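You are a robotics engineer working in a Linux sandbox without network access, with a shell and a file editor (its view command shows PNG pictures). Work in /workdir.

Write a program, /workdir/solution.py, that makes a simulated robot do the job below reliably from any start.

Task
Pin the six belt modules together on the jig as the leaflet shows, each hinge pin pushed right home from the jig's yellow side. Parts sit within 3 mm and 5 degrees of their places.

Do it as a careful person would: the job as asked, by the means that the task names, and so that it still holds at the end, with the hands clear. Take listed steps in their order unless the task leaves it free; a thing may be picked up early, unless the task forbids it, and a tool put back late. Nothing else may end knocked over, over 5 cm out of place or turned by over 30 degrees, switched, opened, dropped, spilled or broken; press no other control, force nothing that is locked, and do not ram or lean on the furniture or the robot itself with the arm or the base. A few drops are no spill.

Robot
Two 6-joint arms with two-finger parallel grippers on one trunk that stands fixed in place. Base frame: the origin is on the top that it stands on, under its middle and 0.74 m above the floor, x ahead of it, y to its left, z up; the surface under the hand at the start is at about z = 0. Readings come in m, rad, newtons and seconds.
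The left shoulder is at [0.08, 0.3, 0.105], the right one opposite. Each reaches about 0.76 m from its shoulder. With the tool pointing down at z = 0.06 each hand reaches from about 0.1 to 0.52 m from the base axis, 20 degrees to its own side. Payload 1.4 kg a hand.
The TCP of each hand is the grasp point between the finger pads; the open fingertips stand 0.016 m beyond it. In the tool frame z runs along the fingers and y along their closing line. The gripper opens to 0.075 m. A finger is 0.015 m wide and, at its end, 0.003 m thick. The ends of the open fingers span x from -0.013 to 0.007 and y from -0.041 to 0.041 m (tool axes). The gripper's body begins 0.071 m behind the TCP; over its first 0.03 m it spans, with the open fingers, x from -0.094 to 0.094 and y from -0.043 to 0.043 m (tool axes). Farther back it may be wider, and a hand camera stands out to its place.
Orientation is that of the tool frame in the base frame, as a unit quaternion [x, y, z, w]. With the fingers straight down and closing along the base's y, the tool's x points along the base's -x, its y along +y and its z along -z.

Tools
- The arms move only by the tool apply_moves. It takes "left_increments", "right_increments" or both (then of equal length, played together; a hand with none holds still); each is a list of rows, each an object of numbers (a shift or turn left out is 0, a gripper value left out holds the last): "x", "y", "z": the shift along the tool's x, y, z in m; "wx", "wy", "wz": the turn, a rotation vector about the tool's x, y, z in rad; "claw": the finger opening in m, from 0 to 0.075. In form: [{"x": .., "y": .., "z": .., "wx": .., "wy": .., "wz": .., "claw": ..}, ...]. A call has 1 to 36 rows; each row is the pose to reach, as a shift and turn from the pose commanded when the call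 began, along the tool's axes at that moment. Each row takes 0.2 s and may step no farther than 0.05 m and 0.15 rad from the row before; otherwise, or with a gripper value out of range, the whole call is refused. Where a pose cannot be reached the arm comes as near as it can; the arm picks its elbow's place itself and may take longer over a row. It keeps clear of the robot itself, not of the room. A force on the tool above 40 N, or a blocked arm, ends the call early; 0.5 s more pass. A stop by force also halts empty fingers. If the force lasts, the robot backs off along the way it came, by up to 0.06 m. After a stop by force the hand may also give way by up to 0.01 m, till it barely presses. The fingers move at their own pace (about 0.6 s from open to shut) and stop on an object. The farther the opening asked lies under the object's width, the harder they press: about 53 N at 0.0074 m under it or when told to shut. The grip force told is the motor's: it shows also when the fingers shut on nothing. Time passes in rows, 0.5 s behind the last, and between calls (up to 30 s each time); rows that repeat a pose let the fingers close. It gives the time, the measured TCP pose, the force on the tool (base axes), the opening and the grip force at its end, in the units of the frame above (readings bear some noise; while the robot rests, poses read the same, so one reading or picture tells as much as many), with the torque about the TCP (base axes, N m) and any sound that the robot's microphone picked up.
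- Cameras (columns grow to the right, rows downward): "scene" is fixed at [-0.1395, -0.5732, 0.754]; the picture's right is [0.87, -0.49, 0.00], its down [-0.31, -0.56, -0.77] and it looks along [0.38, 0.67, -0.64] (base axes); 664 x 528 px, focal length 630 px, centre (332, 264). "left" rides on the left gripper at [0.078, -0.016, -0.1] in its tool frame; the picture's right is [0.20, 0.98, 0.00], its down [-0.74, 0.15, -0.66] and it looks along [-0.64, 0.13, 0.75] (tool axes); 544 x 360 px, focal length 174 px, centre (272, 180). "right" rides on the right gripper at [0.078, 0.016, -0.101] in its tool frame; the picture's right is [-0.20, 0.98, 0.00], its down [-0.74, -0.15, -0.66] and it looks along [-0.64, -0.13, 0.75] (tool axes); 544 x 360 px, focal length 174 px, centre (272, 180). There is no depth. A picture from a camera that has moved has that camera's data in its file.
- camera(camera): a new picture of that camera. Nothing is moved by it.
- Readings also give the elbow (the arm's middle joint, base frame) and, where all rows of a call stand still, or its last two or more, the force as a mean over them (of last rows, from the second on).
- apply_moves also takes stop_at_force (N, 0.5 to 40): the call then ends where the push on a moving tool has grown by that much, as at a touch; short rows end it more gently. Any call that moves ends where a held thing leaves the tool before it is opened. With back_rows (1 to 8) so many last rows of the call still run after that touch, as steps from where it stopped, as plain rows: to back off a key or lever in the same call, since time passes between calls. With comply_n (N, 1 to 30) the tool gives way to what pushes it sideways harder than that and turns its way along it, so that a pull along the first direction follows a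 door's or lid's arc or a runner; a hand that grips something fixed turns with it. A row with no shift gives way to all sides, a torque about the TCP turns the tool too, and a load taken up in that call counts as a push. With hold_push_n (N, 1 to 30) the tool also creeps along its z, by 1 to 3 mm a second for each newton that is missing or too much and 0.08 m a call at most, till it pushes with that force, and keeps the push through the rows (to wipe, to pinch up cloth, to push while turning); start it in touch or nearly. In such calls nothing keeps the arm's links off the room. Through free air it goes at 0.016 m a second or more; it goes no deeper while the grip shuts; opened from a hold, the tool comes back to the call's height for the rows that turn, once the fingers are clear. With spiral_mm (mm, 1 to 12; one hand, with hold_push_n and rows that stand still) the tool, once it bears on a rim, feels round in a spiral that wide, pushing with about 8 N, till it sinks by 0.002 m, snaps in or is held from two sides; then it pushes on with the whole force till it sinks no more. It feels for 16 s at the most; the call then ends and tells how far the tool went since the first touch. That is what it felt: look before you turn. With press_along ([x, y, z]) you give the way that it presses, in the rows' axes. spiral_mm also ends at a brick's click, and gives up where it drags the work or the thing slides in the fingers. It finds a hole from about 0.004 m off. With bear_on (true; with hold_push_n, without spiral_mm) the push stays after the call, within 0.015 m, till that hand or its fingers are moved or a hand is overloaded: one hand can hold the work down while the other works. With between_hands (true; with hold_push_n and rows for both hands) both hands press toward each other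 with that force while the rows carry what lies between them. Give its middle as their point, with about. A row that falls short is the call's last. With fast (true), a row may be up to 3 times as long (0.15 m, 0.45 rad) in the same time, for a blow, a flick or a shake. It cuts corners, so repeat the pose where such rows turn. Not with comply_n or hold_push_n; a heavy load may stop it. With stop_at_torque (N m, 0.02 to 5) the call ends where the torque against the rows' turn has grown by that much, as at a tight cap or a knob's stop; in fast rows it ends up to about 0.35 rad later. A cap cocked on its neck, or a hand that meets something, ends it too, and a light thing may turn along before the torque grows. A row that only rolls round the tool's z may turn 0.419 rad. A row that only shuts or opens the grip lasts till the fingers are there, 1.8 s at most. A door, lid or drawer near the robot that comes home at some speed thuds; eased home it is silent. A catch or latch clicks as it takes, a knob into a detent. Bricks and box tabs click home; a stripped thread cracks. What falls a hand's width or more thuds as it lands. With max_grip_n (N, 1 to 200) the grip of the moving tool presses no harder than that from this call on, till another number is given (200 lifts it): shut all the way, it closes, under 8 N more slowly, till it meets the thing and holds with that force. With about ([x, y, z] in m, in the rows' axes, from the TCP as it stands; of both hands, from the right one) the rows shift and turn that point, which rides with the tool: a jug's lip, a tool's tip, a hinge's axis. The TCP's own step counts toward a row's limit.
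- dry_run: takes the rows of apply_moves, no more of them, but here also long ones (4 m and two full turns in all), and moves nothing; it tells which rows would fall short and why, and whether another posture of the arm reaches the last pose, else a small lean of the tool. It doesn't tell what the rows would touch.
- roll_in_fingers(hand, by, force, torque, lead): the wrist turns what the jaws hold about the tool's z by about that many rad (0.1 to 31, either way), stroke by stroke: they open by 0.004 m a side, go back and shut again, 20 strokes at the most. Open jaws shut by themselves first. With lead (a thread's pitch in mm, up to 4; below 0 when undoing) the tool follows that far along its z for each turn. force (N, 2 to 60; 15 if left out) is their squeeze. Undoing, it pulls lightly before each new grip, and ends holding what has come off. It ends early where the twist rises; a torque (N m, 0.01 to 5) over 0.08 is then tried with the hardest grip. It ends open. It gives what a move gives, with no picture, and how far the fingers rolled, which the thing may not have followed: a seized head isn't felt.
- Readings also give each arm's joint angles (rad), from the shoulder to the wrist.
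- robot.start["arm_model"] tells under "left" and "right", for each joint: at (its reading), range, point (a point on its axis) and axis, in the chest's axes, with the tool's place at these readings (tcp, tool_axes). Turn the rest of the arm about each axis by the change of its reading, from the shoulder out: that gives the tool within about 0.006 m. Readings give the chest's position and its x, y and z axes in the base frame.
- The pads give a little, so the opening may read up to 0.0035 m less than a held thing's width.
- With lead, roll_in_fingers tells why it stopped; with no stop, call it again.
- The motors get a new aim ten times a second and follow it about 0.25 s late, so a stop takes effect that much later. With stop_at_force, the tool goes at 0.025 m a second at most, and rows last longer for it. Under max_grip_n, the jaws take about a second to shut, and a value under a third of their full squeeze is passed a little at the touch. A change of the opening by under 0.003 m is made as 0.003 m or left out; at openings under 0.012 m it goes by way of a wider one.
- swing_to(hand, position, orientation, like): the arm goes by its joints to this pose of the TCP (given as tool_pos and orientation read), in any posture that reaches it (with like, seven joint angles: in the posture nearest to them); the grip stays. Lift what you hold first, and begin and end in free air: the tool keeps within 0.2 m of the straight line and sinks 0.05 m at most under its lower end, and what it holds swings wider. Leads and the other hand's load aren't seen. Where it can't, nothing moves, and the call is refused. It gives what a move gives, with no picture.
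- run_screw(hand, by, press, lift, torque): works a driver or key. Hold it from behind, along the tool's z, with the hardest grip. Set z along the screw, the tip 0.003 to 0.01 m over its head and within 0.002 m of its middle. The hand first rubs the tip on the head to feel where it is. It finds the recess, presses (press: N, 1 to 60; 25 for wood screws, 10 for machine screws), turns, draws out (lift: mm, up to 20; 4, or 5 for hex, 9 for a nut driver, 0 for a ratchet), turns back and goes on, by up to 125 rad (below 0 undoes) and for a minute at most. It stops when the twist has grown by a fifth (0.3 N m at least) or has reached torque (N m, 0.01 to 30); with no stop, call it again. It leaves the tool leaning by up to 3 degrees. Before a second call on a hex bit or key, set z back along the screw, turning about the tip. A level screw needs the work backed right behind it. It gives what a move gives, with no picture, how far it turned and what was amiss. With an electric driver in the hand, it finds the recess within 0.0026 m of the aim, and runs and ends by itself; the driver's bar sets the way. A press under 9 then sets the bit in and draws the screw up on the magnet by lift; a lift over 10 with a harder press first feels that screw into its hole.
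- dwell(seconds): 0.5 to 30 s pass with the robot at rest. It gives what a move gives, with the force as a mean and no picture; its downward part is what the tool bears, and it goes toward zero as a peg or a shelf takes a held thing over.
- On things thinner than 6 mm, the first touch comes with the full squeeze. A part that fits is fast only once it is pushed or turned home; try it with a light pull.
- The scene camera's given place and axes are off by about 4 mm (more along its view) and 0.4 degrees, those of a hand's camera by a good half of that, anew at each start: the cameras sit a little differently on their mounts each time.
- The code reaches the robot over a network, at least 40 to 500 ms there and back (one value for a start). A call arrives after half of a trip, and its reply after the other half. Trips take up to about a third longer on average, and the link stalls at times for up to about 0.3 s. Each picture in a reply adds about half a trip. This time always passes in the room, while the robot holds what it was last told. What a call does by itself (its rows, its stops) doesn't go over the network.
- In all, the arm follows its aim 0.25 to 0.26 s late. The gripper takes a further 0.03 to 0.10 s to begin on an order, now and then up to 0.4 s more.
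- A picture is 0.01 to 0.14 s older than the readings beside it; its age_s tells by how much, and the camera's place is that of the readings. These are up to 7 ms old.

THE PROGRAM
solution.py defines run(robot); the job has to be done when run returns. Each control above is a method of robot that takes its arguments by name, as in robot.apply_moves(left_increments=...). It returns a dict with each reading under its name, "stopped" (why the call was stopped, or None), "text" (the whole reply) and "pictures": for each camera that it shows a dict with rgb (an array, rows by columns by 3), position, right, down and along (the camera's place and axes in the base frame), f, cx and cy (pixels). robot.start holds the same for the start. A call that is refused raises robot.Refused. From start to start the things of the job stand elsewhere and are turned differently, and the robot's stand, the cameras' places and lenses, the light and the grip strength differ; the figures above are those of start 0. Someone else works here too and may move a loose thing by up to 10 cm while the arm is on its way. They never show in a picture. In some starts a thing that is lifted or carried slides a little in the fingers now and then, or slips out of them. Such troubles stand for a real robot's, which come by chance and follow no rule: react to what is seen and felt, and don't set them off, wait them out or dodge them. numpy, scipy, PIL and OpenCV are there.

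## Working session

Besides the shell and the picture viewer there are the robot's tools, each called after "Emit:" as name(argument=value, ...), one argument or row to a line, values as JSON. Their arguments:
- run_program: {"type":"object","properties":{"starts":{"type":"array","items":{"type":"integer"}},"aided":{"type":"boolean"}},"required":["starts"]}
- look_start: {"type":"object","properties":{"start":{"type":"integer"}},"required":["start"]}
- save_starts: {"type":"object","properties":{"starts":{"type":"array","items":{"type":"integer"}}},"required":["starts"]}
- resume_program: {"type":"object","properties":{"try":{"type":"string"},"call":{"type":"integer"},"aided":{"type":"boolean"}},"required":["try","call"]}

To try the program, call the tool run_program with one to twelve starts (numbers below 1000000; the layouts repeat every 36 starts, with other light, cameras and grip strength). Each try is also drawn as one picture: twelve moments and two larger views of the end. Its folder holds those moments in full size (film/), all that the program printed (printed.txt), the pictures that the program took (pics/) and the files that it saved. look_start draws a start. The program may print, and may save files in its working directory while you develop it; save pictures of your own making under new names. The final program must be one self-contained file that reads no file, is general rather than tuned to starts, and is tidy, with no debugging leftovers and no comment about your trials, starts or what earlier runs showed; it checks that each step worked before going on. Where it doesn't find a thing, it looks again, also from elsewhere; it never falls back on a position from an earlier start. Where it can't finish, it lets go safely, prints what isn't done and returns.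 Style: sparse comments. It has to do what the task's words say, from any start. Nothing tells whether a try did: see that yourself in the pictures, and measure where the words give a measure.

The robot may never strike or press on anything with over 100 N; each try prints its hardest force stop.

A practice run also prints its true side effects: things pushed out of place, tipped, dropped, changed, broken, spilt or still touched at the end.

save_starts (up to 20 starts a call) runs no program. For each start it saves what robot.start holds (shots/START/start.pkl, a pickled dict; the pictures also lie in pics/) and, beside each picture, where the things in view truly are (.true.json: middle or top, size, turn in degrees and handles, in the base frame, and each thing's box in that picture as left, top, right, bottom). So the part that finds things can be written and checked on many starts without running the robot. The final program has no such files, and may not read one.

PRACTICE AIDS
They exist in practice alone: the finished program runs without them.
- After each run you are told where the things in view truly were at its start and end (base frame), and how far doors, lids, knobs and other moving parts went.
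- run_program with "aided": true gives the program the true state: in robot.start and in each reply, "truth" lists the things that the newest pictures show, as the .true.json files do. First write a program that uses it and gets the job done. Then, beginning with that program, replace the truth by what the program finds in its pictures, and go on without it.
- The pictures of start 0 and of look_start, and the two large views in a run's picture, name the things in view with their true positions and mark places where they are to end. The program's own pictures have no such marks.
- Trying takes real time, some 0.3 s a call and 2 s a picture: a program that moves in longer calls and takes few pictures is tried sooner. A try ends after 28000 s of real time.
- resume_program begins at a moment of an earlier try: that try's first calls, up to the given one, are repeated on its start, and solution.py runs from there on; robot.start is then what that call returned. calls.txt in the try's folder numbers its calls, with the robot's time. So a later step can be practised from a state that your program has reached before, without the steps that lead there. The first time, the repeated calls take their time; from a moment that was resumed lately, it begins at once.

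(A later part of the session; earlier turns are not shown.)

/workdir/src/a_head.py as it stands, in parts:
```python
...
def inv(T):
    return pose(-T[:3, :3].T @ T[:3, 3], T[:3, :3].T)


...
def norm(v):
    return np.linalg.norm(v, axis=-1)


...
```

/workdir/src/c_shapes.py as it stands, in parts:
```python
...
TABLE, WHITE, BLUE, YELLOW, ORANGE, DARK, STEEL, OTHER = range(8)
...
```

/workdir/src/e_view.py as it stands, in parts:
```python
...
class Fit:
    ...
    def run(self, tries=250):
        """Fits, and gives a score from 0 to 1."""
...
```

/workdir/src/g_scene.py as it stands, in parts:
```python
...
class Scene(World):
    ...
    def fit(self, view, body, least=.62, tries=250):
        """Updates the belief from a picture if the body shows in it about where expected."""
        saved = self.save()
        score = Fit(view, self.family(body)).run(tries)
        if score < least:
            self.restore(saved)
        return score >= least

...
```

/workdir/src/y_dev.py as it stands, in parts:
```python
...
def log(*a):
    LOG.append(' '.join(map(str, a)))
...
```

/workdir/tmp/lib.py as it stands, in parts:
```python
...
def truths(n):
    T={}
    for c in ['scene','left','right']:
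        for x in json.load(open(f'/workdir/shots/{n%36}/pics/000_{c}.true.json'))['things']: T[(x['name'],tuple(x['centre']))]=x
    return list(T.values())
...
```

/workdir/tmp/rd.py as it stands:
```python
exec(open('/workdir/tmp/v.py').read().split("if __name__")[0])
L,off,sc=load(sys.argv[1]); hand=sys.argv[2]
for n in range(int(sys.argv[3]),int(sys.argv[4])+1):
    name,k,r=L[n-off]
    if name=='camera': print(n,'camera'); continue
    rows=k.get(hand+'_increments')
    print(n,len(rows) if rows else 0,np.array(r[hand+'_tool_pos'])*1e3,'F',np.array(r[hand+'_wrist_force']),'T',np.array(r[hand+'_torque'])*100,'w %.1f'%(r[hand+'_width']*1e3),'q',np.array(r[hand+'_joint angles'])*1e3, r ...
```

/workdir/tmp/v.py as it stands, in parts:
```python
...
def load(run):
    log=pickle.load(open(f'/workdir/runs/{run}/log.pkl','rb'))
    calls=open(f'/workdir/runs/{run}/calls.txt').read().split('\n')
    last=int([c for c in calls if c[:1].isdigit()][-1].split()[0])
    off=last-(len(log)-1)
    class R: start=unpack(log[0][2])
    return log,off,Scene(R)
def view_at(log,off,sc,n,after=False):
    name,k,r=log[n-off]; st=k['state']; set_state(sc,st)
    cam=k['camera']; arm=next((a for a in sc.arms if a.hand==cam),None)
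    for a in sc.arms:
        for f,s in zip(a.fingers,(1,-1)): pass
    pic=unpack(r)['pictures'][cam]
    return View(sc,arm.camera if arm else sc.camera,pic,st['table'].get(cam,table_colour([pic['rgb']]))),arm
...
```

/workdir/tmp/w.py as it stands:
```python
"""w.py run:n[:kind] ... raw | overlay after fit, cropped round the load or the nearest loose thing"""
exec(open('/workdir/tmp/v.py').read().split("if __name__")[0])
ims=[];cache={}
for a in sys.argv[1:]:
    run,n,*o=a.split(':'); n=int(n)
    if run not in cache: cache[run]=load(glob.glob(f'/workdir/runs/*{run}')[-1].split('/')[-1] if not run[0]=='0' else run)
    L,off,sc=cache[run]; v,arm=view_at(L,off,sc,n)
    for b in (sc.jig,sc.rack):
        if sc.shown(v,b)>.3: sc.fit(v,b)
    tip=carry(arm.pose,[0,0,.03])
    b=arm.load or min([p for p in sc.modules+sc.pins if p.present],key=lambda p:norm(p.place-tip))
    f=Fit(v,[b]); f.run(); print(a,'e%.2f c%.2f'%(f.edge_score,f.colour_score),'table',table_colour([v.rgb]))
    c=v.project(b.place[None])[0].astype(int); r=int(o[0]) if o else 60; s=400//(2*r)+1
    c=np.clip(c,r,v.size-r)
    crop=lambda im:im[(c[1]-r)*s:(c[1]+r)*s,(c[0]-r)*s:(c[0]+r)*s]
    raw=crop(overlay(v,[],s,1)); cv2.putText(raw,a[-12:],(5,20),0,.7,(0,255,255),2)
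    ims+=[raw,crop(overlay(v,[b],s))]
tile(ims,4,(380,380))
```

View /workdir/tmp/a.png

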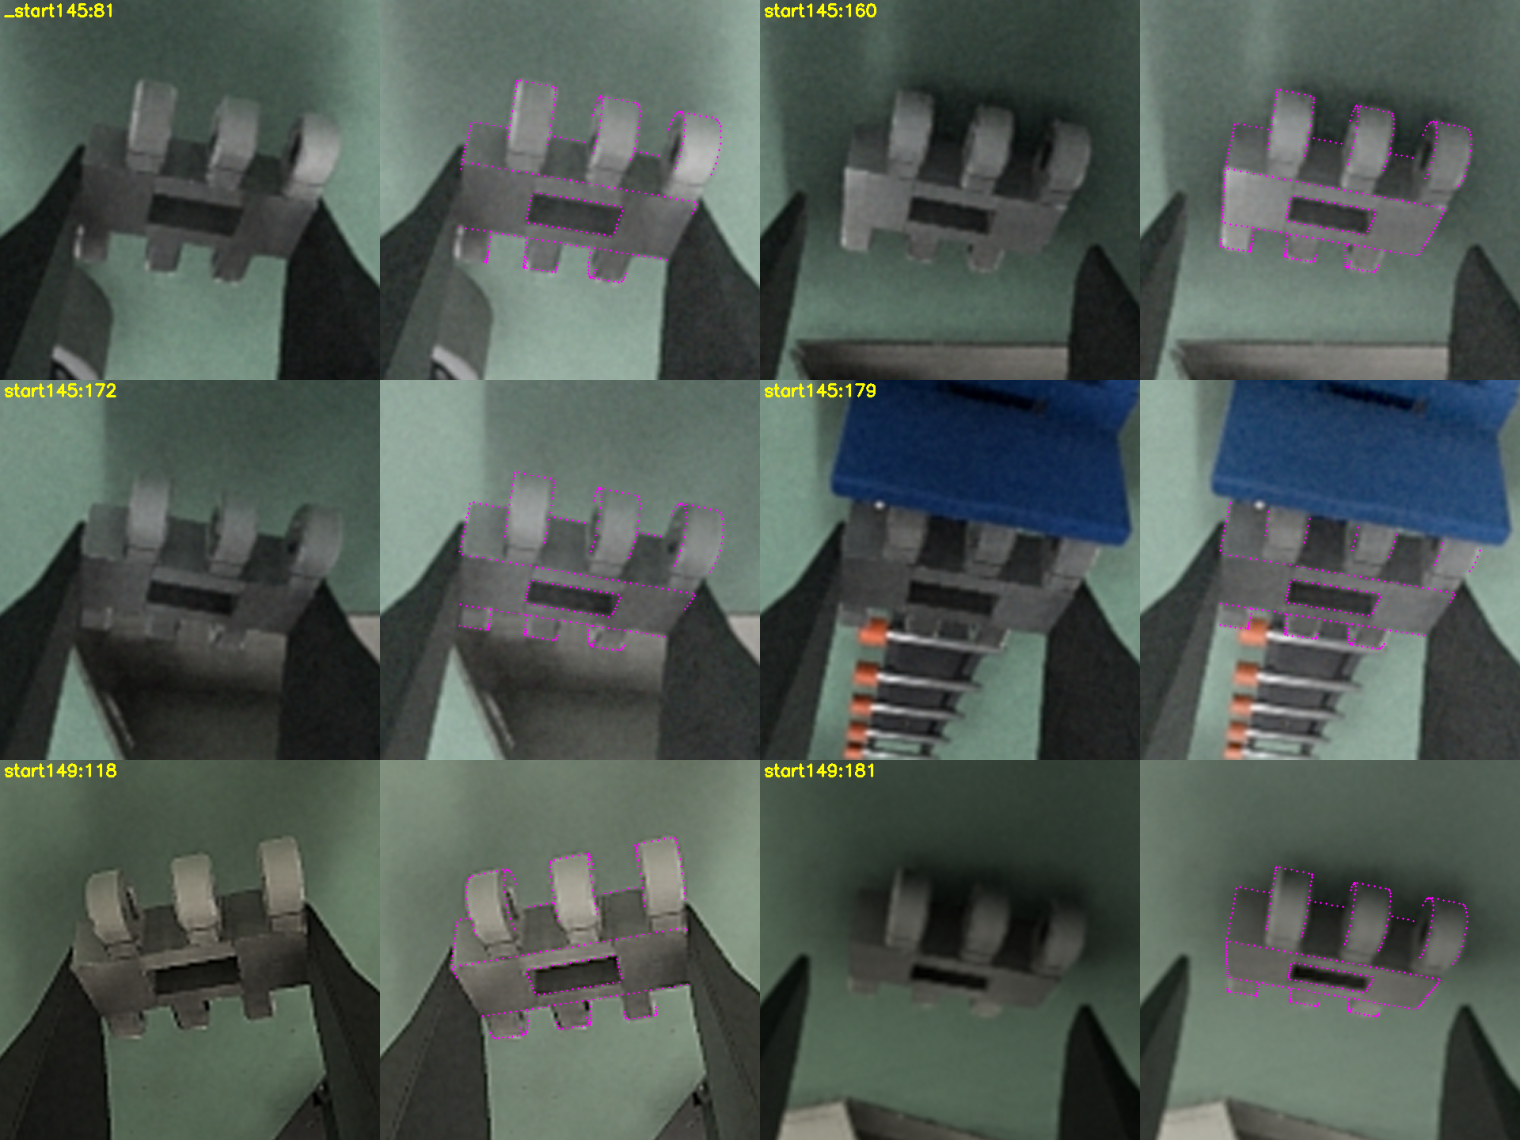

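```bash
cd /workdir && for s in 146 ; do echo == $s; grep -E "FAIL|TROUBLE|MODULE|seated|!!|PIN|PUSH|fed to|pin out|seat " runs/018_start$s/log.txt | cut -c1-130 | head -70; done
```

```text
== 146
MODULE 0 left 0.0 [166.4  84.    8. ] -> [264.2 149.6  43.2] [   0.    0. -100.]
   seat 0.01 [ 0.4 -1.   0.4 -2.8 -1.3  0.7]
   seat -0.0015 [-0.1 -0.3 -0.7 -4.4 -2.  -0.1]
   seated True [  0.5  -0.4  -0.6 -16.3  -4.    2.2]
MODULE 1 left 0.0 [159.5 482.2   8. ] -> [262.1 113.7  43.2] [   0.    0. -100.]
   seat 0.01 [ 1.1 -0.8  1.1  1.5 -6.6 -0. ]
   seat -0.0015 [ 0.4  0.9 -1.5  2.8 -1.9  2.5]
   seated True [  0.1  -0.5  -0.7 -13.8   5.3  -7.6]
MODULE 2 left 0.0 [214.7 294.7   8. ] -> [262.7  75.9  43.2] [   0.    0. -100.]
   seat 0.01 [ 0.3 -0.6  0.3  1.4 -0.6  1. ]
   seat -0.0015 [ 0.   0.1 -1.9  1.9  0.2  2.2]
   seated True [ 0.1  0.2  0.4 -4.7  6.4 -5.6]
MODULE 3 left 0.0 [341.  248.2   8. ] -> [263.4  38.1  43.2] [   0.    0. -100.]
   seat 0.01 [ 0.6 -0.6  1.6 -0.8 -1.2 -1.7]
   seat -0.0015 [-0.4  0.5 -1.   0.   1.  -1.9]
   seated True [ -0.   -0.1  -0.  -10.3   1.3   7.3]
MODULE 4 left 0.02 [298.  354.7   8. ] -> [264.3   0.3  43.2] [ -0.  -10.5 -99.5]
   seat 0.01 [ 0.1 -0.1  0.4  2.6  0.7 -2.9]
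   seat -0.0015 [ 0.2  0.6 -1.9  5.   1.8 -1.7]
   seated True [ 0.4 -0.3 -0.2 -8.5  9.2 -2.2]
MODULE 5 left 0.02 [451.8 343.4   8. ] -> [264.9 -37.8  43.2] [ -0.  -10.5 -99.5]
   seat 0.01 [-0.3  0.8 -0.5  0.6  0.   1.6]
   seat -0.0015 [-0.3  0.5 -2.5  6.9  1.4 -1.4]
   seated True [ 0.3 -0.5  0.4 -8.6  6.9 -0.6]
PIN 0 left 0.37 pin [ 279.7 -146.    21. ] grip 15 rolls 0 0 0.022
   fed to 20.601116273246983
   pin out 20.568715598436317 0.9641518 [-0.   0.1 -0.   0.  -0.6 -0.6]
PUSH 0 left 0.05 lean 10 roll 15 yaw 180
   pin out -0.7293055706200646 0.9977299 [ 0.  -0.4 -0.   0.  -0.7 12. ]
PIN 1 right 0.47 pin [ 281.  -190.5   21. ] grip 3 rolls 0 0 0.022
   fed to 54.42752845786336
   fed to 54.61015687589782
   fed to 54.66615436557934
   fed to 54.62513364433802
   fed to 54.70065359568304
   fed to 54.2918479389313
TROUBLE pin 2 is not home a pin does not find its hole
PIN 1 right 0.33 pin [190.   90.3  89.7] grip 0 rolls -60 0 0.022
   fed to 54.61270328679688
   fed to 54.58462947735529
   fed to 54.57519877712019
   fed to 53.87932572086315
   fed to 54.60053200750995
   fed to 54.4037769145389
TROUBLE pin 2 is not home a pin does not find its hole
PIN 1 right 0.33 pin [188.6  90.2  91. ] grip 0 rolls -60 0 0.022
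   fed to 42.861053166830615
   fed to 42.34242356578821
   fed to 42.20565227779918
   fed to 41.59834137694213
   fed to 41.53809217462867
   fed to 41.3540590377551
TROUBLE pin 2 is not home a pin does not find its hole
PIN 1 right 0.35 pin [191.3  91.2  83.9] grip 0 rolls -60 10 0.022
   fed to 40.951561757352344
   fed to 40.866285429902504
   fed to 45.04771636896085
   fed to 40.403438167880445
   fed to 40.40801474846578
   fed to 40.09639525736286
TROUBLE pin 2 is not home a pin does not find its hole
PIN 1 right 0.35 pin [195.1  91.9  82.8] grip 0 rolls -60 10 0.022
   fed to 44.904917416907026
   fed to 39.74544812573419
      [511] 4 FAIL e0.03 c0.05 n116 
   pin out 39.80329982045427 0.0 [-0.   0.  -0.   0.   0.  -0.6]
TROUBLE pin 2 is not home a pin is not in its hinge
PIN 1 left 0.36 pin [210.3  96.3   4.1] grip 15 rolls 0 0 0.022
   fed to 45.175581261656326
   fed to 45.198054598749174
```

```bash
cd /workdir && for s in 150 ; do echo == $s; grep -E "FAIL|TROUBLE|seated|!!|PIN|PUSH|fed to|pin out|width|CHECK" runs/018_start$s/log.txt | cut -c1-330 | tail -n +14| awk '!s[substr($0,1,60)]++' | head -70; done
```

```text
== 150
CHECKPOINT module 4 is not on the jig 104
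   width 0.0541
   seated True [ -0.3  -0.2   0.2 -16.6  10.7 -11.7]
CHECKPOINT module 5 is not on the jig 121
CHECKPOINT module 5 is not on the jig 135
   seated True [-0.4 -0.5 -0.5 -9.6 -6.1  1.9]
CHECKPOINT module 6 is not on the jig 155
CHECKPOINT module 6 is not on the jig 169
   seated True [-0.4 -0.6 -0.1  1.1 -0.9 -6.7]
CHECKPOINT pin 5 is not home 187
PIN 4 right 0.95 pin [ 268.5 -406.8   21. ] grip 5 rolls 0 -30 0.028
   width 0.0106
      [196] 4 FAIL e0.23 c0.66 n49 
      [196] 4 FAIL e0.19 c0.62 n56 
TROUBLE pin 5 is not home a part is not in the fingers as it was
CHECKPOINT pin 5 is not home 196
PIN 4 right 0.8 pin [ 268.  -406.4   79. ] grip 0 rolls -60 -30 0.028
   fed to 30.571345925167414
   pin out 33.02601286810794 0.9716646 [-0.  -0.1 -0.  -0.  -0.7  0.8]
PUSH 4 right 0.63 lean -10 roll 0 yaw 90
   pin out -0.20542238202275742 0.9854603 [-0.  -0.3 -0.1 -0.  -2.9  7.5]
CHECKPOINT pin 4 is not home 240
PIN 3 right 0.5 pin [ 267.9 -451.5   21. ] grip 4 rolls 0 -20 0.022
   width 0.0125
TROUBLE pin 4 is not home the fingers did not close on the part
CHECKPOINT pin 4 is not home 253
PIN 3 right 0.5 pin [ 267.4 -493.1   21.1] grip 4 rolls 0 -20 0.022
   width 0.0129
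CHECKPOINT pin 4 is not home 266
PIN 3 right 0.5 pin [ 267.  -537.9   21.1] grip 4 rolls 0 -20 0.022
CHECKPOINT pin 4 is not home 277
PIN 3 right 0.52 pin [ 266.9 -579.7   21.3] grip 4 rolls 0 -20 0.022
CHECKPOINT pin 4 is not home 288
TROUBLE pin 4 is not home no hand can bring a pin to this hinge
CHECKPOINT pin 3 is not home 288
PIN 2 right 1.17 pin [ 269.4 -577.1    4.1] grip 16 rolls 0 -30 0.022
   width 0.0099
      [310] rack FAIL e0.26 c0.75 n207 [ 0.1  0.2 -0.   0.1  0.1 -0. ]
      [312] rack FAIL e0.46 c0.72 n213 [ 0.1  0.2  0.   0.1  0.2 -0.1]
   fed to 23.19753130624069
   pin out 23.406393788357544 0.9480187 [ 0.   0.1 -0.  -0.  -0.4 -2.5]
PUSH 2 right 0.13 lean 10 roll 0 yaw 90
   pin out -0.31534814768263697 0.9863682 [-0.  -0.2 -0.1 -0.  -1.1  5.6]
CHECKPOINT pin 2 is not home 341
PIN 1 right 0.88 pin [ 269.4 -536.2    4.1] grip 17 rolls 0 -10 0.022
      [344] 4 FAIL e0.41 c0.80 n103 [-0.2  0.8 -0.5  0.2 -0.1 -0.1]
      [346] 4 FAIL e0.46 c0.78 n120 [-0.6  2.6 -1.8  1.2 -0.6 -0.6]
   !! 362 apply_moves None {'right hand out of reach, approached as far as the arm can': "row 1 (row 1: the arm would meet the robot's body; short by 0.007 m and 0.017 rad)"}
TROUBLE pin 2 is not home the right arm was stopped: out of reach
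CHECKPOINT pin 2 is not home 363
PIN 1 right 0.38 pin [ 188.9 -164.4  100.1] grip 0 rolls -60 -10 0.022
   !! 366 apply_moves None {'right hand out of reach, approached as far as the arm can': "row 1 (row 1: the arm would meet the robot's body; short by 0.008 m and 0.0 rad)"}
CHECKPOINT pin 2 is not home 367
PIN 1 right 0.38 pin [ 187.9 -165.    99.9] grip 0 rolls -60 -10 0.022
   !! 370 apply_moves None {'right hand out of reach, approached as far as the arm can': "row 1 (row 1: the arm would meet the robot's body; short by 0.007 m and 0.0 rad)"}
CHECKPOINT pin 2 is not home 371
PIN 1 right 0.38 pin [ 189.2 -165.9  100.2] grip 0 rolls -60 -10 0.022
   !! 374 apply_moves None {'right hand out of reach, approached as far as the arm can': "row 1 (row 1: the arm would meet the robot's body; short by 0.007 m and 0.0 rad)"}
CHECKPOINT pin 2 is not home 375
PIN 1 right 0.38 pin [ 190.1 -165.2  100.8] grip 0 rolls -60 -10 0.022
   !! 378 apply_moves None {'right hand out of reach, approached as far as the arm can': "row 1 (row 1: the arm would meet the robot's body; short by 0.008 m and 0.0 rad)"}
CHECKPOINT pin 2 is not home 379
PIN 1 right 0.38 pin [ 188.7 -164.1  100.4] grip 0 rolls -60 -10 0.022
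   !! 382 apply_moves None {'right hand out of reach, approached as far as the arm can': "row 1 (row 1: the arm would meet the robot's body; short by 0.008 m and 0.0 rad)"}
CHECKPOINT pin 2 is not home 383
PIN 1 right 0.38 pin [ 189.5 -164.9  101. ] grip 0 rolls -60 -10 0.022
   !! 386 apply_moves None {'right hand out of reach, approached as far as the arm can': "row 1 (row 1: the arm would meet the robot's body; short by 0.006 m and 0.0 rad)"}
CHECKPOINT pin 1 is not home 387
PIN 0 right 0.33 pin [ 189.4 -164.   101.1] grip 0 rolls -60 0 0.022
   fed to 21.108948977185044
```

```bash
cd /workdir && for s in 153 151 ; do echo == $s; grep -E "FAIL|TROUBLE|!!|PIN|PUSH|fed to|pin out|CHECK" runs/018_start$s/log.txt | cut -c1-230 | sed -n '/CHECKPOINT pin/,$p' | awk '!s[substr($0,1,45)]++' | head -48; done; grep -n -B3 -A3 "fed to" runs/018_start146/log.txt | sed -n 1,30p | cut -c1-100
```

```text
== 153
CHECKPOINT pin 2 is not home 145
PIN 1 left 0.97 pin [279.6  38.8  20.9] grip 6 rolls 0 20 0.022
   !! 155 apply_moves stopped in row 7 (left hand): the held thing left the tool; the commanded pose is now the measured one {'stopped in row 7 (left hand)': 'the held thing left the tool; the commanded pose is now the measured on
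TROUBLE pin 2 is not home the left arm was stopped: stopped in row 7 (left hand): the held thing left the tool; the commanded pose is now the measured one
CHECKPOINT pin 2 is not home 157
PIN 1 left 0.95 pin [254.6  46.1   4.1] grip 6 rolls 0 20 0.022
   fed to 29.821792866232684
      [183] 4 FAIL e0.20 c0.13 n47 
   pin out 29.42073362455508 0.099369735 [-0.  -0.   0.   0.   0.   0.1]
TROUBLE pin 2 is not home a pin is not in its hinge
CHECKPOINT pin 2 is not home 209
PIN 1 left 1.12 pin [278.8  -5.8  21. ] grip 6 rolls 0 20 0.022
   fed to 22.552431635878722
   pin out 22.717276542900983 0.9991147 [-0.  -0.3 -0.1 -0.  -1.5  8.8]
PUSH 1 left 0.19 lean 0 roll 0 yaw 90
   pin out -0.8938909813224205 0.99926335 [-0.  -0.2 -0.1 -0.  -0.9  4.5]
CHECKPOINT pin 1 is not home 256
PIN 0 left 1.82 pin [278.3 -47.9  21.1] grip 5 rolls 0 -40 0.022
      [271] rack FAIL e0.14 c0.49 n389 [ 0.1 -0.1 -0.   0.   0.1  0.2]
      [273] rack FAIL e0.10 c0.47 n381 [-0.   0.1  0.  -0.  -0.1 -0.1]
      [275] rack FAIL e0.10 c0.46 n379 [-0. -0.  0. -0. -0. -0.]
   fed to 22.290994157897426
   pin out 23.08270086287009 0.97838664 [ 0.   0.2 -0.1 -0.  -1.9 -6.9]
PUSH 0 left 0.17 lean 10 roll -30 yaw 90
   pin out -0.4251631739075612 0.9955879 [-0.  -0.3 -0.  -0.  -1.   7.1]
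CHECKPOINT pin 3 is not home 304
PIN 2 left 0.75 pin [277.4 -92.4  21.2] grip 4 rolls 0 20 0.022
   fed to 22.59955151274637
   pin out 24.158889556680606 0.9782343 [-0.  -0.3 -0.1 -0.1 -2.7  9.6]
PUSH 2 left 0.09 lean 10 roll 0 yaw 270
   pin out 0.05985489008691891 0.9826541 [-0.  -0.1  0.   0.   1.   2.4]
CHECKPOINT pin 4 is not home 346
PIN 3 right 0.44 pin [ 276.8 -134.7   21.2] grip 3 rolls 0 10 0.022
TROUBLE pin 4 is not home the fingers did not close on the part
CHECKPOINT pin 4 is not home 360
PIN 3 right 1.95 pin [ 276.5 -135.7    4.1] grip 18 rolls 0 40 0.022
      [365] 4 FAIL e0.46 c0.74 n127 [ 0.   0.1 -0.1 -0.   0.1 -0.1]
      [367] 4 FAIL e0.47 c0.72 n133 [-0.1 -0.1  0.2 -0.3 -0.  -0.2]
      [373] 4 FAIL e0.09 c0.75 n144 [-0.4 -1.3  1.7 -1.8 -0.  -0.7]
   !! 377 apply_moves None {'right hand out of reach, approached as far as the arm can': "row 18 (row 18: the arm would meet the robot's body; short by 0.024 m and 0.052 rad)"}
TROUBLE pin 4 is not home the right arm was stopped: out of reach
CHECKPOINT pin 4 is not home 377
PIN 3 right 2.32 pin [188.8 205.7  88.2] grip 0 rolls -60 40 0.022
   !! 378 apply_moves None {'right hand out of reach, approached as far as the arm can': "row 1 (row 1: the arm would meet the robot's body; short by 0.02 m and 0.035 rad)"}
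CHECKPOINT pin 4 is not home 378
PIN 3 right 2.32 pin [188.9 205.9  87.9] grip 0 rolls -60 40 0.022
   !! 379 apply_moves None {'right hand out of reach, approached as far as the arm can': "row 1 (row 1: the arm would meet the robot's body; short by 0.02 m and 0.035 rad)"}
CHECKPOINT pin 4 is not home 379
== 151
CHECKPOINT pin 5 is not home 176
PIN 4 right 0.44 pin [ 250.9 -428.9   21.1] grip 3 rolls 0 0 0.022
   fed to 21.20723426765636
   pin out 23.496870282939202 0.9983319 [ 0.   0.1 -0.1 -0.  -1.4 -6.9]
PUSH 4 right 0.08 lean 10 roll 0 yaw 90
   pin out -0.1499449327775626 0.98856854 [-0.  -0.2 -0.1 -0.  -1.3  6.1]
CHECKPOINT pin 4 is not home 219
PIN 3 right 0.67 pin [ 250.9 -387.1   21.1] grip 5 rolls 0 -10 0.028
   fed to 27.739744552006673
   pin out 29.039178001480316 0.98211044 [  0.    0.3  -0.1  -0.   -2.3 -15.1]
PUSH 3 right 0.08 lean 10 roll 0 yaw 90
   pin out -0.22737440921610785 0.9930598 [-0.  -0.2 -0.  -0.  -0.2  6. ]
CHECKPOINT pin 3 is not home 261
PIN 2 right 0.65 pin [ 251.6 -256.1   21.2] grip 6 rolls 0 0 0.022
   !! 274 apply_moves stopped in row 11 (right hand): the held thing left the tool; the commanded pose is now the measured one {'stopped in row 11 (right hand)': 'the held thing left the tool; the commanded pose is now the measure
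TROUBLE pin 3 is not home the right arm was stopped: stopped in row 11 (right hand): the held thing left the tool; the commanded pose is now the measured one
CHECKPOINT pin 3 is not home 323
PIN 2 right 0.88 pin [ 250.9 -300.6   21.3] grip 6 rolls -20 0 0.022
   fed to 22.111418633707665
   pin out 22.709832695377962 0.9974921 [  0.    0.4  -0.   -0.   -0.4 -11.7]
PUSH 2 right 0.07 lean 10 roll 0 yaw 90
   pin out -0.082074160506318 1.0 [-0.  -0.2 -0.  -0.  -0.7  5.7]
CHECKPOINT pin 1 is not home 366
PIN 0 right 1.44 pin [ 250.8 -342.4   21.3] grip 5 rolls 20 -10 0.028
   fed to 28.53041613637386
   pin out 29.894790437399678 0.9844362 [  0.    0.3  -0.1  -0.   -1.6 -12.1]
PUSH 0 right 0.08 lean 10 roll 0 yaw 90
   pin out -0.613400865439151 0.99910176 [-0.  -0.3 -0.1 -0.  -1.9  8.9]
CHECKPOINT pin 2 is not home 410
TROUBLE pin 2 is not home no pin is to be seen
CHECKPOINT pin 2 is not home 460
CHECKPOINT pin 2 is not home 510
CHECKPOINT pin 2 is not home 560
CHECKPOINT pin 2 is not home 608
TROUBLE pin 2 is not home no hand can bring a pin to this hinge
235-   load True 0.06
236-      [175] 4 ok e0.89 c0.83 n103 
237-      [175] jig ok e0.87 c0.90 n3128 [ 0.5 -1.5 -1.4  0.7 -1.8 -1.2]
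238:   fed to 20.601116273246983
239-      [178] jig ok e0.87 c0.90 n3122 [-1.5 -1.5  1.2  1.8 -0.3  1.8]
240-      [178] 4 ok e0.92 c0.81 n109 
241-   pin out 20.568715598436317 0.9641518 [-0.   0.1 -0.   0.  -0.6 -0.6]
--
292-      [217] 4 ok e0.75 c0.77 n58 
293-      [217] jig ok e0.84 c0.86 n1962 [ 0.8  0.4  0.3  1.1 -0.6 -1.2]
294-      [217] rack ok e0.65 c0.86 n793 [-0.   0.  -0.2  0.2 -0.2  0.6]
295:   fed to 54.42752845786336
296-      [220] 4 ok e0.76 c0.76 n59 
297-   load True 0.16
298-      [220] 4 ok e0.74 c0.78 n60 
--
307-      [224] 4 ok e0.68 c0.76 n58 
308-      [224] jig ok e0.84 c0.85 n1950 [ 0.8  0.3  0.   0.5 -0.7 -0.9]
309-      [224] rack ok e0.65 c0.90 n791 [-0.   0.  -0.1  0.1 -0.2  0.3]
310:   fed to 54.61015687589782
311-      [227] 4 ok e0.75 c0.73 n63 
312-   load True 0.12
313-      [227] 4 ok e0.71 c0.74 n61 
--
328-      [233] 4 ok e0.73 c0.75 n60 
329-      [233] jig ok e0.84 c0.83 n1959 [ 0.8  0.5  0.3  0.9 -1.1 -1. ]
330-      [233] rack ok e0.65 c0.85 n790 [-0.   0.1 -0.2  0.2 -0.1  0.5]
331:   fed to 54.66615436557934
332-      [236] 4 ok e0.83 c0.78 n62 
333-   load True 0.05
```

```bash
cd /workdir && grep camera runs/018_start146/calls.txt | awk '$1>175 && $1<225 {printf $1" "}'; grep -A14 "PUSH 0" runs/018_start146/log.txt | head -9 | cut -c1-100; python tmp/v.py 018_start146 178 191 214 217 -f
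```

```text
178 180 182 193 197 199 202 205 207 209 211 213 217 220 224 PUSH 0 left 0.05 lean 10 roll 15 yaw 180
      [180] jig ok e0.85 c0.85 n3200 [-3.1  1.9  1.1 -6.   0.5  3.4]
      [182] jig ok e0.84 c0.86 n3012 [ 2.6  0.3 -0.6 -0.6  0.2 -1.8]
   miss [ 0.1  0.3 -0.6 -3.1 -1.8  4.6]
   pushed [ 0.3 -0.3  0.7 -3.7 -1.7  8.8]
      [193] jig ok e0.82 c0.87 n3282 [-0.8 -0.6  0.8  0.5  0.5  1.1]
      [193] 4 ok e0.76 c0.72 n51 
   pin out -0.7293055706200646 0.9977299 [ 0.  -0.4 -0.   0.  -0.7 12. ]
CHECKPOINT pin 2 is not home 193Traceback (most recent call last):
  File "/workdir/tmp/v.py", line 22, in <module>
    v,arm=view_at(log,off,sc,n)
          ~~~~~~~^^^^^^^^^^^^^^
  File "/workdir/tmp/v.py", line 12, in view_at
    name,k,r=log[n-off]; st=k['state']; set_state(sc,st)
                            ~^^^^^^^^^
KeyError: 'state'
```

```bash
cd /workdir && python tmp/v.py 018_start146 178 193 213 217 -f
```

```text
(no output)
```

View /workdir/tmp/a.png

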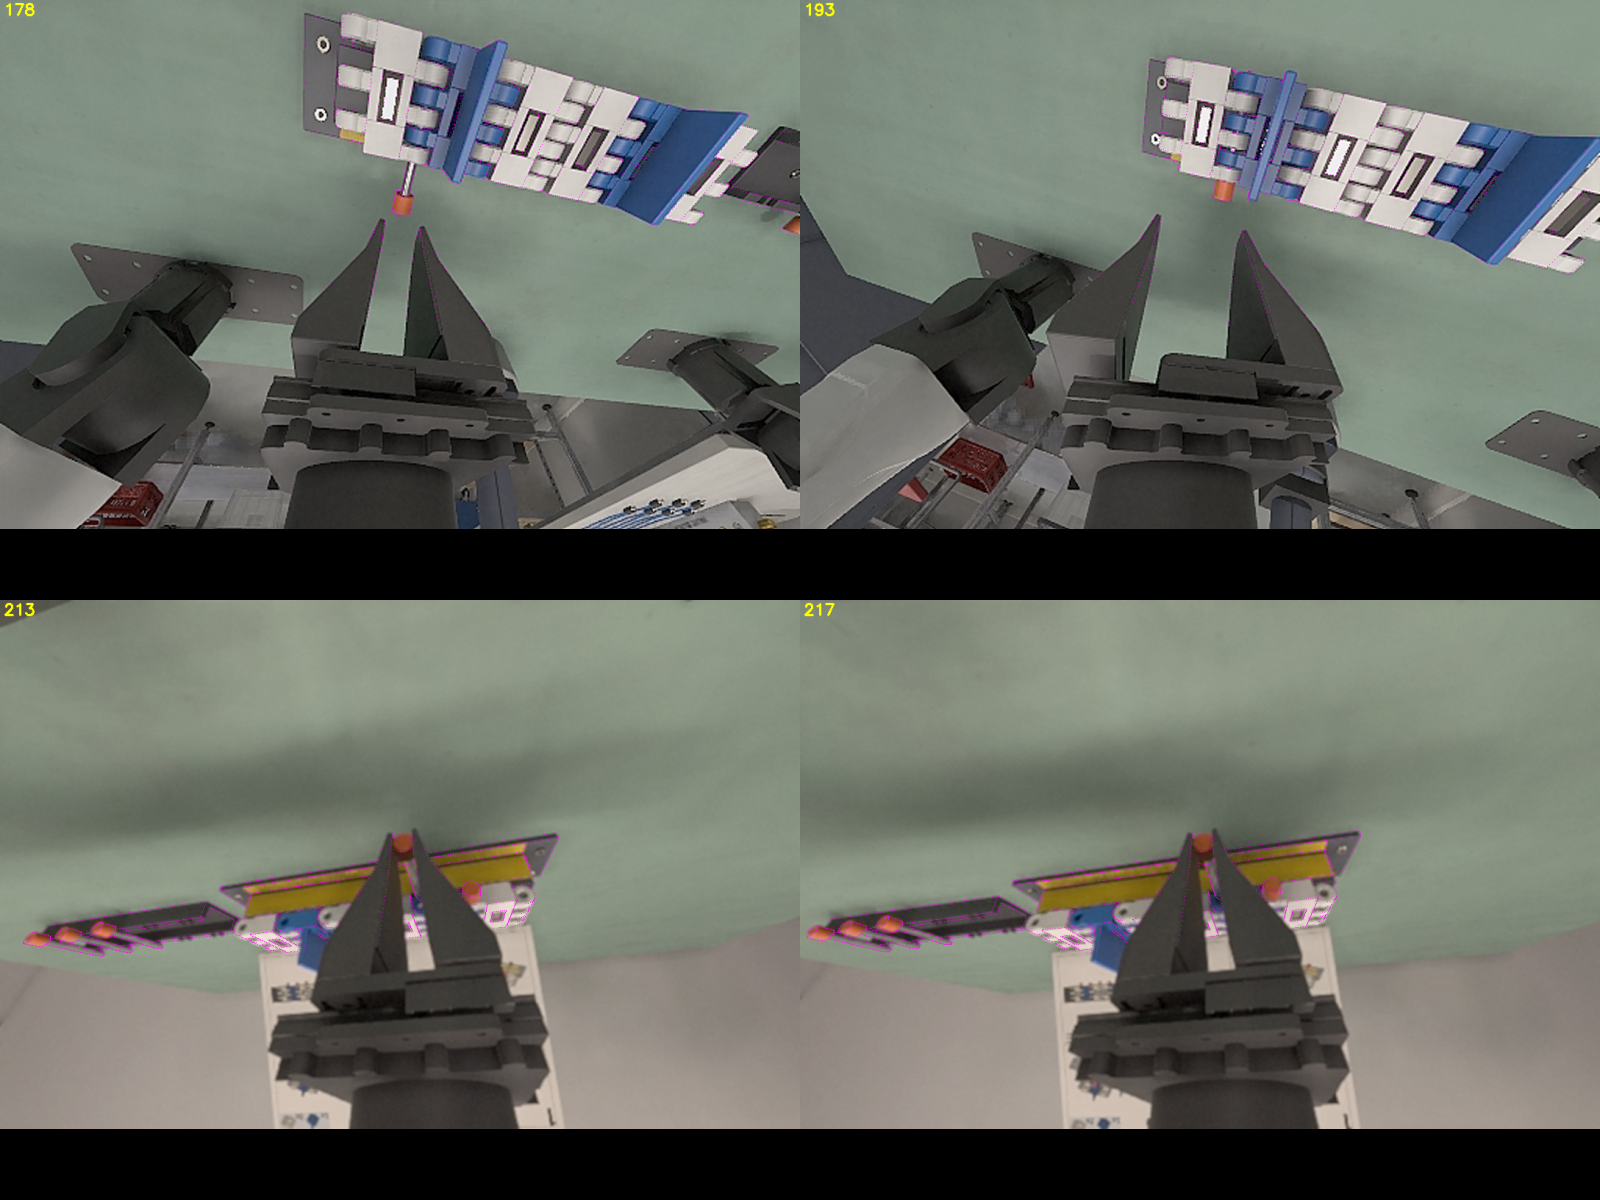

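```bash
cd /workdir && cat > tmp/tr.py <<'E'
"""tr.py run n... : truth of the held thing against belief (both in the jig's axes)"""
exec(open('/workdir/tmp/v.py').read().split("if __name__")[0])
def jig_true(run):
    n=int(run.split('start')[1]); pins=[x for x in truths(n) if x['name']=='hinge pin']
    return np.array([pins[0]['centre'][0]-.012, round((min(p['centre'][1] for p in pins)+.375)*20+(-.8 if n%36==17 else 0))/20,0])
if __name__=='__main__':
  L,off,sc=load(sys.argv[1]); J=jig_true(sys.argv[1])
  for n in map(int,sys.argv[2:]):
    v,arm=view_at(L,off,sc,n); T=L[n-off][2]['truth']
    if n==int(sys.argv[2]): print(T[0])
    sc.fit(v,sc.jig); b=arm.load
    if b is None: continue
    B=inv(sc.jig.pose)@b.pose
    t=min([t for t in T if ('pin' in t['name'])==(b.kind==ORANGE) and 'leaf' not in t['name']],key=lambda t:norm(np.array(t['centre'])-J-B[:3,3]))
    print(n,'belief',B[:3,3]*1e3,'axis',B[:3,0]*1e3,'true',(t['centre']-J)*1e3,{k:t[k] for k in t if k not in('name','centre','box')})
E
python tmp/tr.py 018_start146 205 207 209 211 213 217 220 224 227
```

```text
{'name': 'belt module', 'centre': [0.255, 0.145, 0.044], 'size': [0.054, 0.055, 0.016], 'yaw': -88.0, 'tilt': 0, 'foot_top_z': [0.036, 0.052]}
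205 belief [   1.4 -248.    78.4] axis [1000.    -0.9    0.2] true [   1. -248.   78.] {'size': [0.012, 0.068, 0.012], 'yaw': -89.0, 'tilt': 14, 'foot_top_z': [0.071, 0.086]}
207 belief [-64.2  36.9  54.5] axis [1000.    -0.5   -9.5] true [-65.  37.  55.] {'size': [0.012, 0.068, 0.012], 'yaw': -90.0, 'tilt': 13, 'foot_top_z': [0.047, 0.062]}
209 belief [-67.4  38.1  42.8] axis [1000.    -1.3   -3.2] true [-68.  38.  43.] {'size': [0.012, 0.068, 0.012], 'yaw': -89.0, 'tilt': 13, 'foot_top_z': [0.036, 0.05]}
211 belief [-65.6  38.8  43.6] axis [1000.     1.1   -0.8] true [-66.  39.  42.] {'size': [0.012, 0.068, 0.012], 'yaw': -90.0, 'tilt': 13, 'foot_top_z': [0.035, 0.05]}
213 belief [-66.4  37.6  42.7] axis [1000.    -1.9   -3. ] true [-67.  38.  41.] {'size': [0.012, 0.068, 0.012], 'yaw': -90.0, 'tilt': 13, 'foot_top_z': [0.033, 0.048]}
217 belief [-59.8  37.1  42.7] axis [999.7  17.9 -14.2] true [-61.  37.  41.] {'size': [0.012, 0.068, 0.012], 'yaw': -89.0, 'tilt': 13, 'foot_top_z': [0.033, 0.049]}
220 belief [-66.3  38.6  42.9] axis [1000.    -2.6    3. ] true [-66.  39.  41.] {'size': [0.012, 0.068, 0.012], 'yaw': -90.0, 'tilt': 13, 'foot_top_z': [0.033, 0.048]}
224 belief [-60.1  38.7  42.9] axis [999.9  11.6 -11.2] true [-61.  39.  41.] {'size': [0.012, 0.068, 0.012], 'yaw': -89.0, 'tilt': 14, 'foot_top_z': [0.033, 0.049]}
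227 belief [-65.8  37.7  45.8] axis [1000.    -2.    -0.9] true [-66.  38.  43.] {'size': [0.012, 0.068, 0.012], 'yaw': -90.0, 'tilt': 13, 'foot_top_z': [0.035, 0.051]}
```

```bash
cd /workdir && sed -n '/\[205\] 4/,/fed to/p' runs/018_start146/log.txt | cut -c1-100 | head -60; python tmp/w.py 018_start146:205:30 018_start146:209:30 018_start146:211:30 018_start146:213:30;  python tmp/rd.py 018_start146 right 204 217
```

```text
      [205] 4 ok e0.83 c0.86 n58 
   load True 0.71
      [205] 4 ok e0.68 c0.86 n59 
      [205] jig ok e0.86 c0.89 n1945 [-0.8 -0.5 -0.3  0.2  1.3  1.5]
      [205] rack ok e0.78 c0.92 n914 [ 0.1  0.4  0.4 -1.3 -0.2 -0.2]
      [207] 4 ok e0.39 c0.74 n65 
   load True 0.5
      [207] 4 ok e0.37 c0.72 n58 
      [207] jig ok e0.82 c0.84 n1983 [-3.5  9.5  4.9 -1.7  2.8 -1.5]
      [207] rack ok e0.64 c0.85 n738 [-0.7 -0.4  0.4 -0.5 -1.7 -0.4]
      [209] 4 ok e0.74 c0.74 n58 
   load True 1.31
      [209] jig ok e0.84 c0.86 n1845 [ 0.4  1.1 -0.3 -0.3 -0.3 -1.8]
      [209] rack ok e0.63 c0.85 n754 [-0.2 -0.1  0.2 -0.3 -0.5 -0.1]
   miss [ 1.1  0.  -1.6  0.6  7.6  1.5]
      [211] 4 ok e0.74 c0.73 n61 
   load True 0.48
      [211] 4 ok e0.71 c0.75 n58 
      [211] jig ok e0.84 c0.86 n1857 [-0.3 -0.  -0.   0.6  0.7 -0.2]
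      [211] rack ok e0.64 c0.88 n761 [-0.1 -0.  -0.1  0.  -0.3  0.4]
   miss [-0.6 -0.8 -1.1  2.4  4.  -0.6]
      [213] 4 ok e0.80 c0.74 n58 
   load True 0.09
      [213] 4 ok e0.79 c0.74 n58 
      [213] jig ok e0.85 c0.87 n1833 [ 0.2  0.2 -0.4 -0.4  0.1 -0.3]
      [213] rack ok e0.65 c0.85 n758 [-0.1 -0.   0.1 -0.2 -0.3  0. ]
   miss [ 0.1  0.5  0.5  2.3 -3.7  2. ]
   fed 57 [-0.8 -0.3  0.5]
   fed 53 [1.3 0.8 0.3]
   fed 48 [5.4 0.3 0.7]
      [217] 4 ok e0.75 c0.75 n60 
   load True 0.14
      [217] 4 ok e0.75 c0.77 n58 
      [217] jig ok e0.84 c0.86 n1962 [ 0.8  0.4  0.3  1.1 -0.6 -1.2]
      [217] rack ok e0.65 c0.86 n793 [-0.   0.  -0.2  0.2 -0.2  0.6]
   fed to 54.42752845786336
018_start146:205:30 e0.68 c0.86 table [110. 122. 102.]
018_start146:209:30 e0.26 c0.85 table [ 99. 111.  92.]
018_start146:211:30 e0.73 c0.75 table [ 97. 107.  89.]
018_start146:213:30 e0.79 c0.74 table [102. 113.  95.]
204 7 [ 224.9 -208.2   85.1] F [ 0.5 -0.2 -0.9] T [3. 0. 6.] w 10.6 q [ 506. -335.    0. 2244. 1051. 1682.  443.] 
205 camera
206 20 [170.   69.4  71. ] F [-0.1 -3.  -1.5] T [2. 3. 1.] w 10.4 q [1285.  497.    0. 1395. 1237. 1822. 1225.] 
207 camera
208 13 [167.   70.3  58.8] F [-0.7 -3.  -0.9] T [ 2.  0. -2.] w 10.4 q [1295.  492.    0. 1452. 1176. 1829. 1239.] 
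209 camera
210 13 [168.8  71.2  58.1] F [-0.8 -1.2 -0.5] T [ 0.  0. -2.] w 10.4 q [1288.  499.    0. 1442. 1180. 1820. 1229.] 
211 camera
212 13 [168.3  69.8  56.9] F [-0.2 -0.6 -0.5] T [2. 2. 1.] w 10.4 q [1286.  497.    0. 1450. 1175. 1813. 1230.] 
213 camera
214 2 [173.   70.6  56.5] F [-1.4 -0.8 -0.1] T [-1.  3. -5.] w 10.4 q [1276.  501.    0. 1447. 1169. 1815. 1220.] 
215 2 [175.2  69.6  56.8] F [-2.8 -7.2 -1.8] T [ 8. -2. -6.] w 10.4 q [1269.  504.    0. 1440. 1176. 1815. 1213.] 
216 2 [175.6  69.1  57.1] F [-2.5 -1.8 -0.1] T [ 6. -9. -2.] w 10.4 q [1264.  508.    0. 1435. 1180. 1803. 1190.] 
217 camera
```

View /workdir/tmp/a.png

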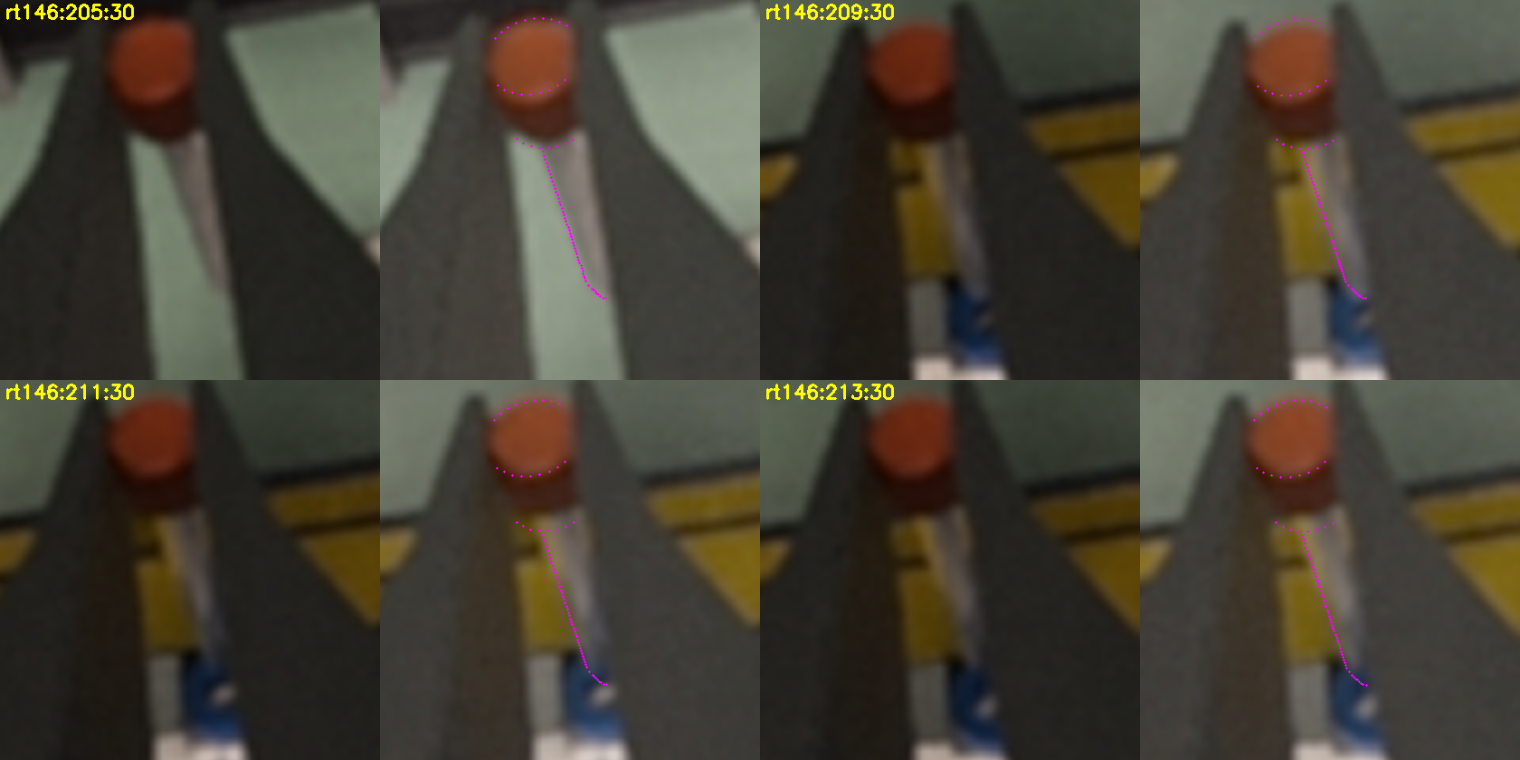

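```bash
cd /workdir && N=$(grep -B3 "fed to" runs/018_start146/log.txt | grep "jig" | sed 's/.*\[\([0-9]*\)\] jig.*/\1/' | sed -n 2,20p); python tmp/tr.py 018_start146 $N | cut -c1-190 | sed "s/'size': \[0.012, 0.068, 0.012\], //"; python - <<'E'
import pickle
L=pickle.load(open('/workdir/runs/018_start146/log.pkl','rb')); last=None
for n,(a,k,r) in enumerate(L[:520]):
    if a=='camera':
        t=[(x['centre'],x['yaw'],x['tilt']) for x in r['truth'] if 'flight' in x['name'] and x['centre'][1]>.05]
        if t and t!=last and n>170: print(n,t); last=t
E
```

```text
{'name': 'belt module', 'centre': [0.255, 0.145, 0.044], 'size': [0.054, 0.055, 0.016], 'yaw': -88.0, 'tilt': 0, 'foot_top_z': [0.036, 0.052]}
217 belief [-59.8  37.1  42.7] axis [999.7  17.9 -14.2] true [-61.  37.  41.] {'yaw': -89.0, 'tilt': 13, 'foot_top_z': [0.033, 0.049]}
224 belief [-60.1  38.7  42.9] axis [999.9  11.6 -11.2] true [-61.  39.  41.] {'yaw': -89.0, 'tilt': 14, 'foot_top_z': [0.033, 0.049]}
233 belief [-60.1  38.   44.2] axis [999.7  11.8 -20.7] true [-61.  38.  42.] {'yaw': -90.0, 'tilt': 13, 'foot_top_z': [0.033, 0.05]}
242 belief [-60.2  38.6  41. ] axis [999.8  14.  -14.2] true [-61.  39.  39.] {'yaw': -89.0, 'tilt': 13, 'foot_top_z': [0.03, 0.047]}
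251 belief [-60.2  40.2  42. ] axis [999.8   9.8 -17.5] true [-61.  40.  40.] {'yaw': -90.0, 'tilt': 13, 'foot_top_z': [0.031, 0.048]}
262 belief [-59.8  36.8  43. ] axis [999.8  13.9 -11.9] true [-60.  37.  41.] {'yaw': -89.0, 'tilt': 14, 'foot_top_z': [0.032, 0.049]}
272 belief [-60.1  38.1  43.1] axis [999.8  11.2 -18.1] true [-61.  38.  40.] {'yaw': -90.0, 'tilt': 14, 'foot_top_z': [0.032, 0.049]}
279 belief [-60.1  38.1  43.2] axis [999.9   9.6 -11.4] true [-61.  38.  41.] {'yaw': -90.0, 'tilt': 14, 'foot_top_z': [0.032, 0.049]}
286 belief [-60.1  38.3  45.8] axis [999.8  12.3 -15.5] true [-60.  38.  43.] {'yaw': -90.0, 'tilt': 14, 'foot_top_z': [0.035, 0.052]}
295 belief [-59.4  39.8  39.8] axis [999.9  10.8 -13.2] true [-60.  40.  37.] {'yaw': -90.0, 'tilt': 14, 'foot_top_z': [0.029, 0.046]}
312 belief [-60.1  39.8  43.6] axis [999.7   6.7 -22.5] true [-61.  40.  41.] {'yaw': -90.0, 'tilt': 14, 'foot_top_z': [0.032, 0.05]}
323 belief [-59.9  35.6  43.2] axis [999.8  10.4 -16.4] true [-60.  36.  40.] {'yaw': -90.0, 'tilt': 14, 'foot_top_z': [0.032, 0.049]}
338 belief [-48.7  38.8  44.5] axis [999.5  15.9 -28.4] true [-51.  39.  41.] {'yaw': -92.0, 'tilt': 19, 'foot_top_z': [0.026, 0.056]}
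348 belief [-48.2  37.6  42.9] axis [999.7  14.6 -18.3] true [-51.  38.  40.] {'yaw': -92.0, 'tilt': 19, 'foot_top_z': [0.025, 0.055]}
358 belief [-47.8  36.8  43.7] axis [999.8   6.4 -18.4] true [-51.  37.  41.] {'yaw': -93.0, 'tilt': 19, 'foot_top_z': [0.026, 0.056]}
378 belief [-47.3  37.4  40.8] axis [999.8   9.3 -18.8] true [-51.  38.  39.] {'yaw': -93.0, 'tilt': 19, 'foot_top_z': [0.024, 0.054]}
390 belief [-47.1  39.6  43.7] axis [999.8  13.9 -14.6] true [-51.  40.  42.] {'yaw': -92.0, 'tilt': 19, 'foot_top_z': [0.027, 0.057]}
400 belief [-47.   35.9  42. ] axis [999.6  10.4 -24.4] true [-51.  36.  40.] {'yaw': -93.0, 'tilt': 20, 'foot_top_z': [0.025, 0.055]}
417 belief [-46.5  38.4  42.3] axis [999.9   9.8 -14.2] true [-51.  39.  41.] {'yaw': -93.0, 'tilt': 28, 'foot_top_z': [0.025, 0.057]}
175 [([0.255, 0.107, 0.058], -91.0, 0)]
178 [([0.255, 0.107, 0.058], -90.0, 0)]
217 [([0.255, 0.107, 0.058], -88.0, 0)]
338 [([0.256, 0.107, 0.059], -88.0, 2)]
341 [([0.255, 0.107, 0.058], -88.0, 0)]
348 [([0.255, 0.107, 0.058], -88.0, 1)]
351 [([0.255, 0.107, 0.058], -88.0, 0)]
358 [([0.256, 0.108, 0.059], -88.0, 2)]
361 [([0.255, 0.107, 0.058], -90.0, 0)]
390 [([0.256, 0.107, 0.059], -88.0, 2)]
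393 [([0.255, 0.107, 0.058], -89.0, 0)]
400 [([0.255, 0.107, 0.058], -88.0, 1)]
404 [([0.255, 0.107, 0.058], -90.0, 0)]
417 [([0.255, 0.107, 0.058], -88.0, 1)]
420 [([0.255, 0.107, 0.058], -88.0, 0)]
429 [([0.256, 0.107, 0.059], -88.0, 2)]
432 [([0.255, 0.107, 0.058], -89.0, 0)]
440 [([0.255, 0.107, 0.058], -88.0, 0)]
443 [([0.255, 0.107, 0.058], -89.0, 0)]
454 [([0.255, 0.107, 0.058], -88.0, 0)]
466 [([0.255, 0.107, 0.058], -88.0, 1)]
469 [([0.255, 0.107, 0.058], -88.0, 0)]
483 [([0.256, 0.107, 0.059], -88.0, 2)]
487 [([0.255, 0.107, 0.058], -89.0, 0)]
495 [([0.255, 0.107, 0.058], -88.0, 0)]
498 [([0.255, 0.107, 0.058], -89.0, 0)]
508 [([0.255, 0.107, 0.059], -88.0, 1)]
511 [([0.255, 0.107, 0.058], -88.0, 0)]
```

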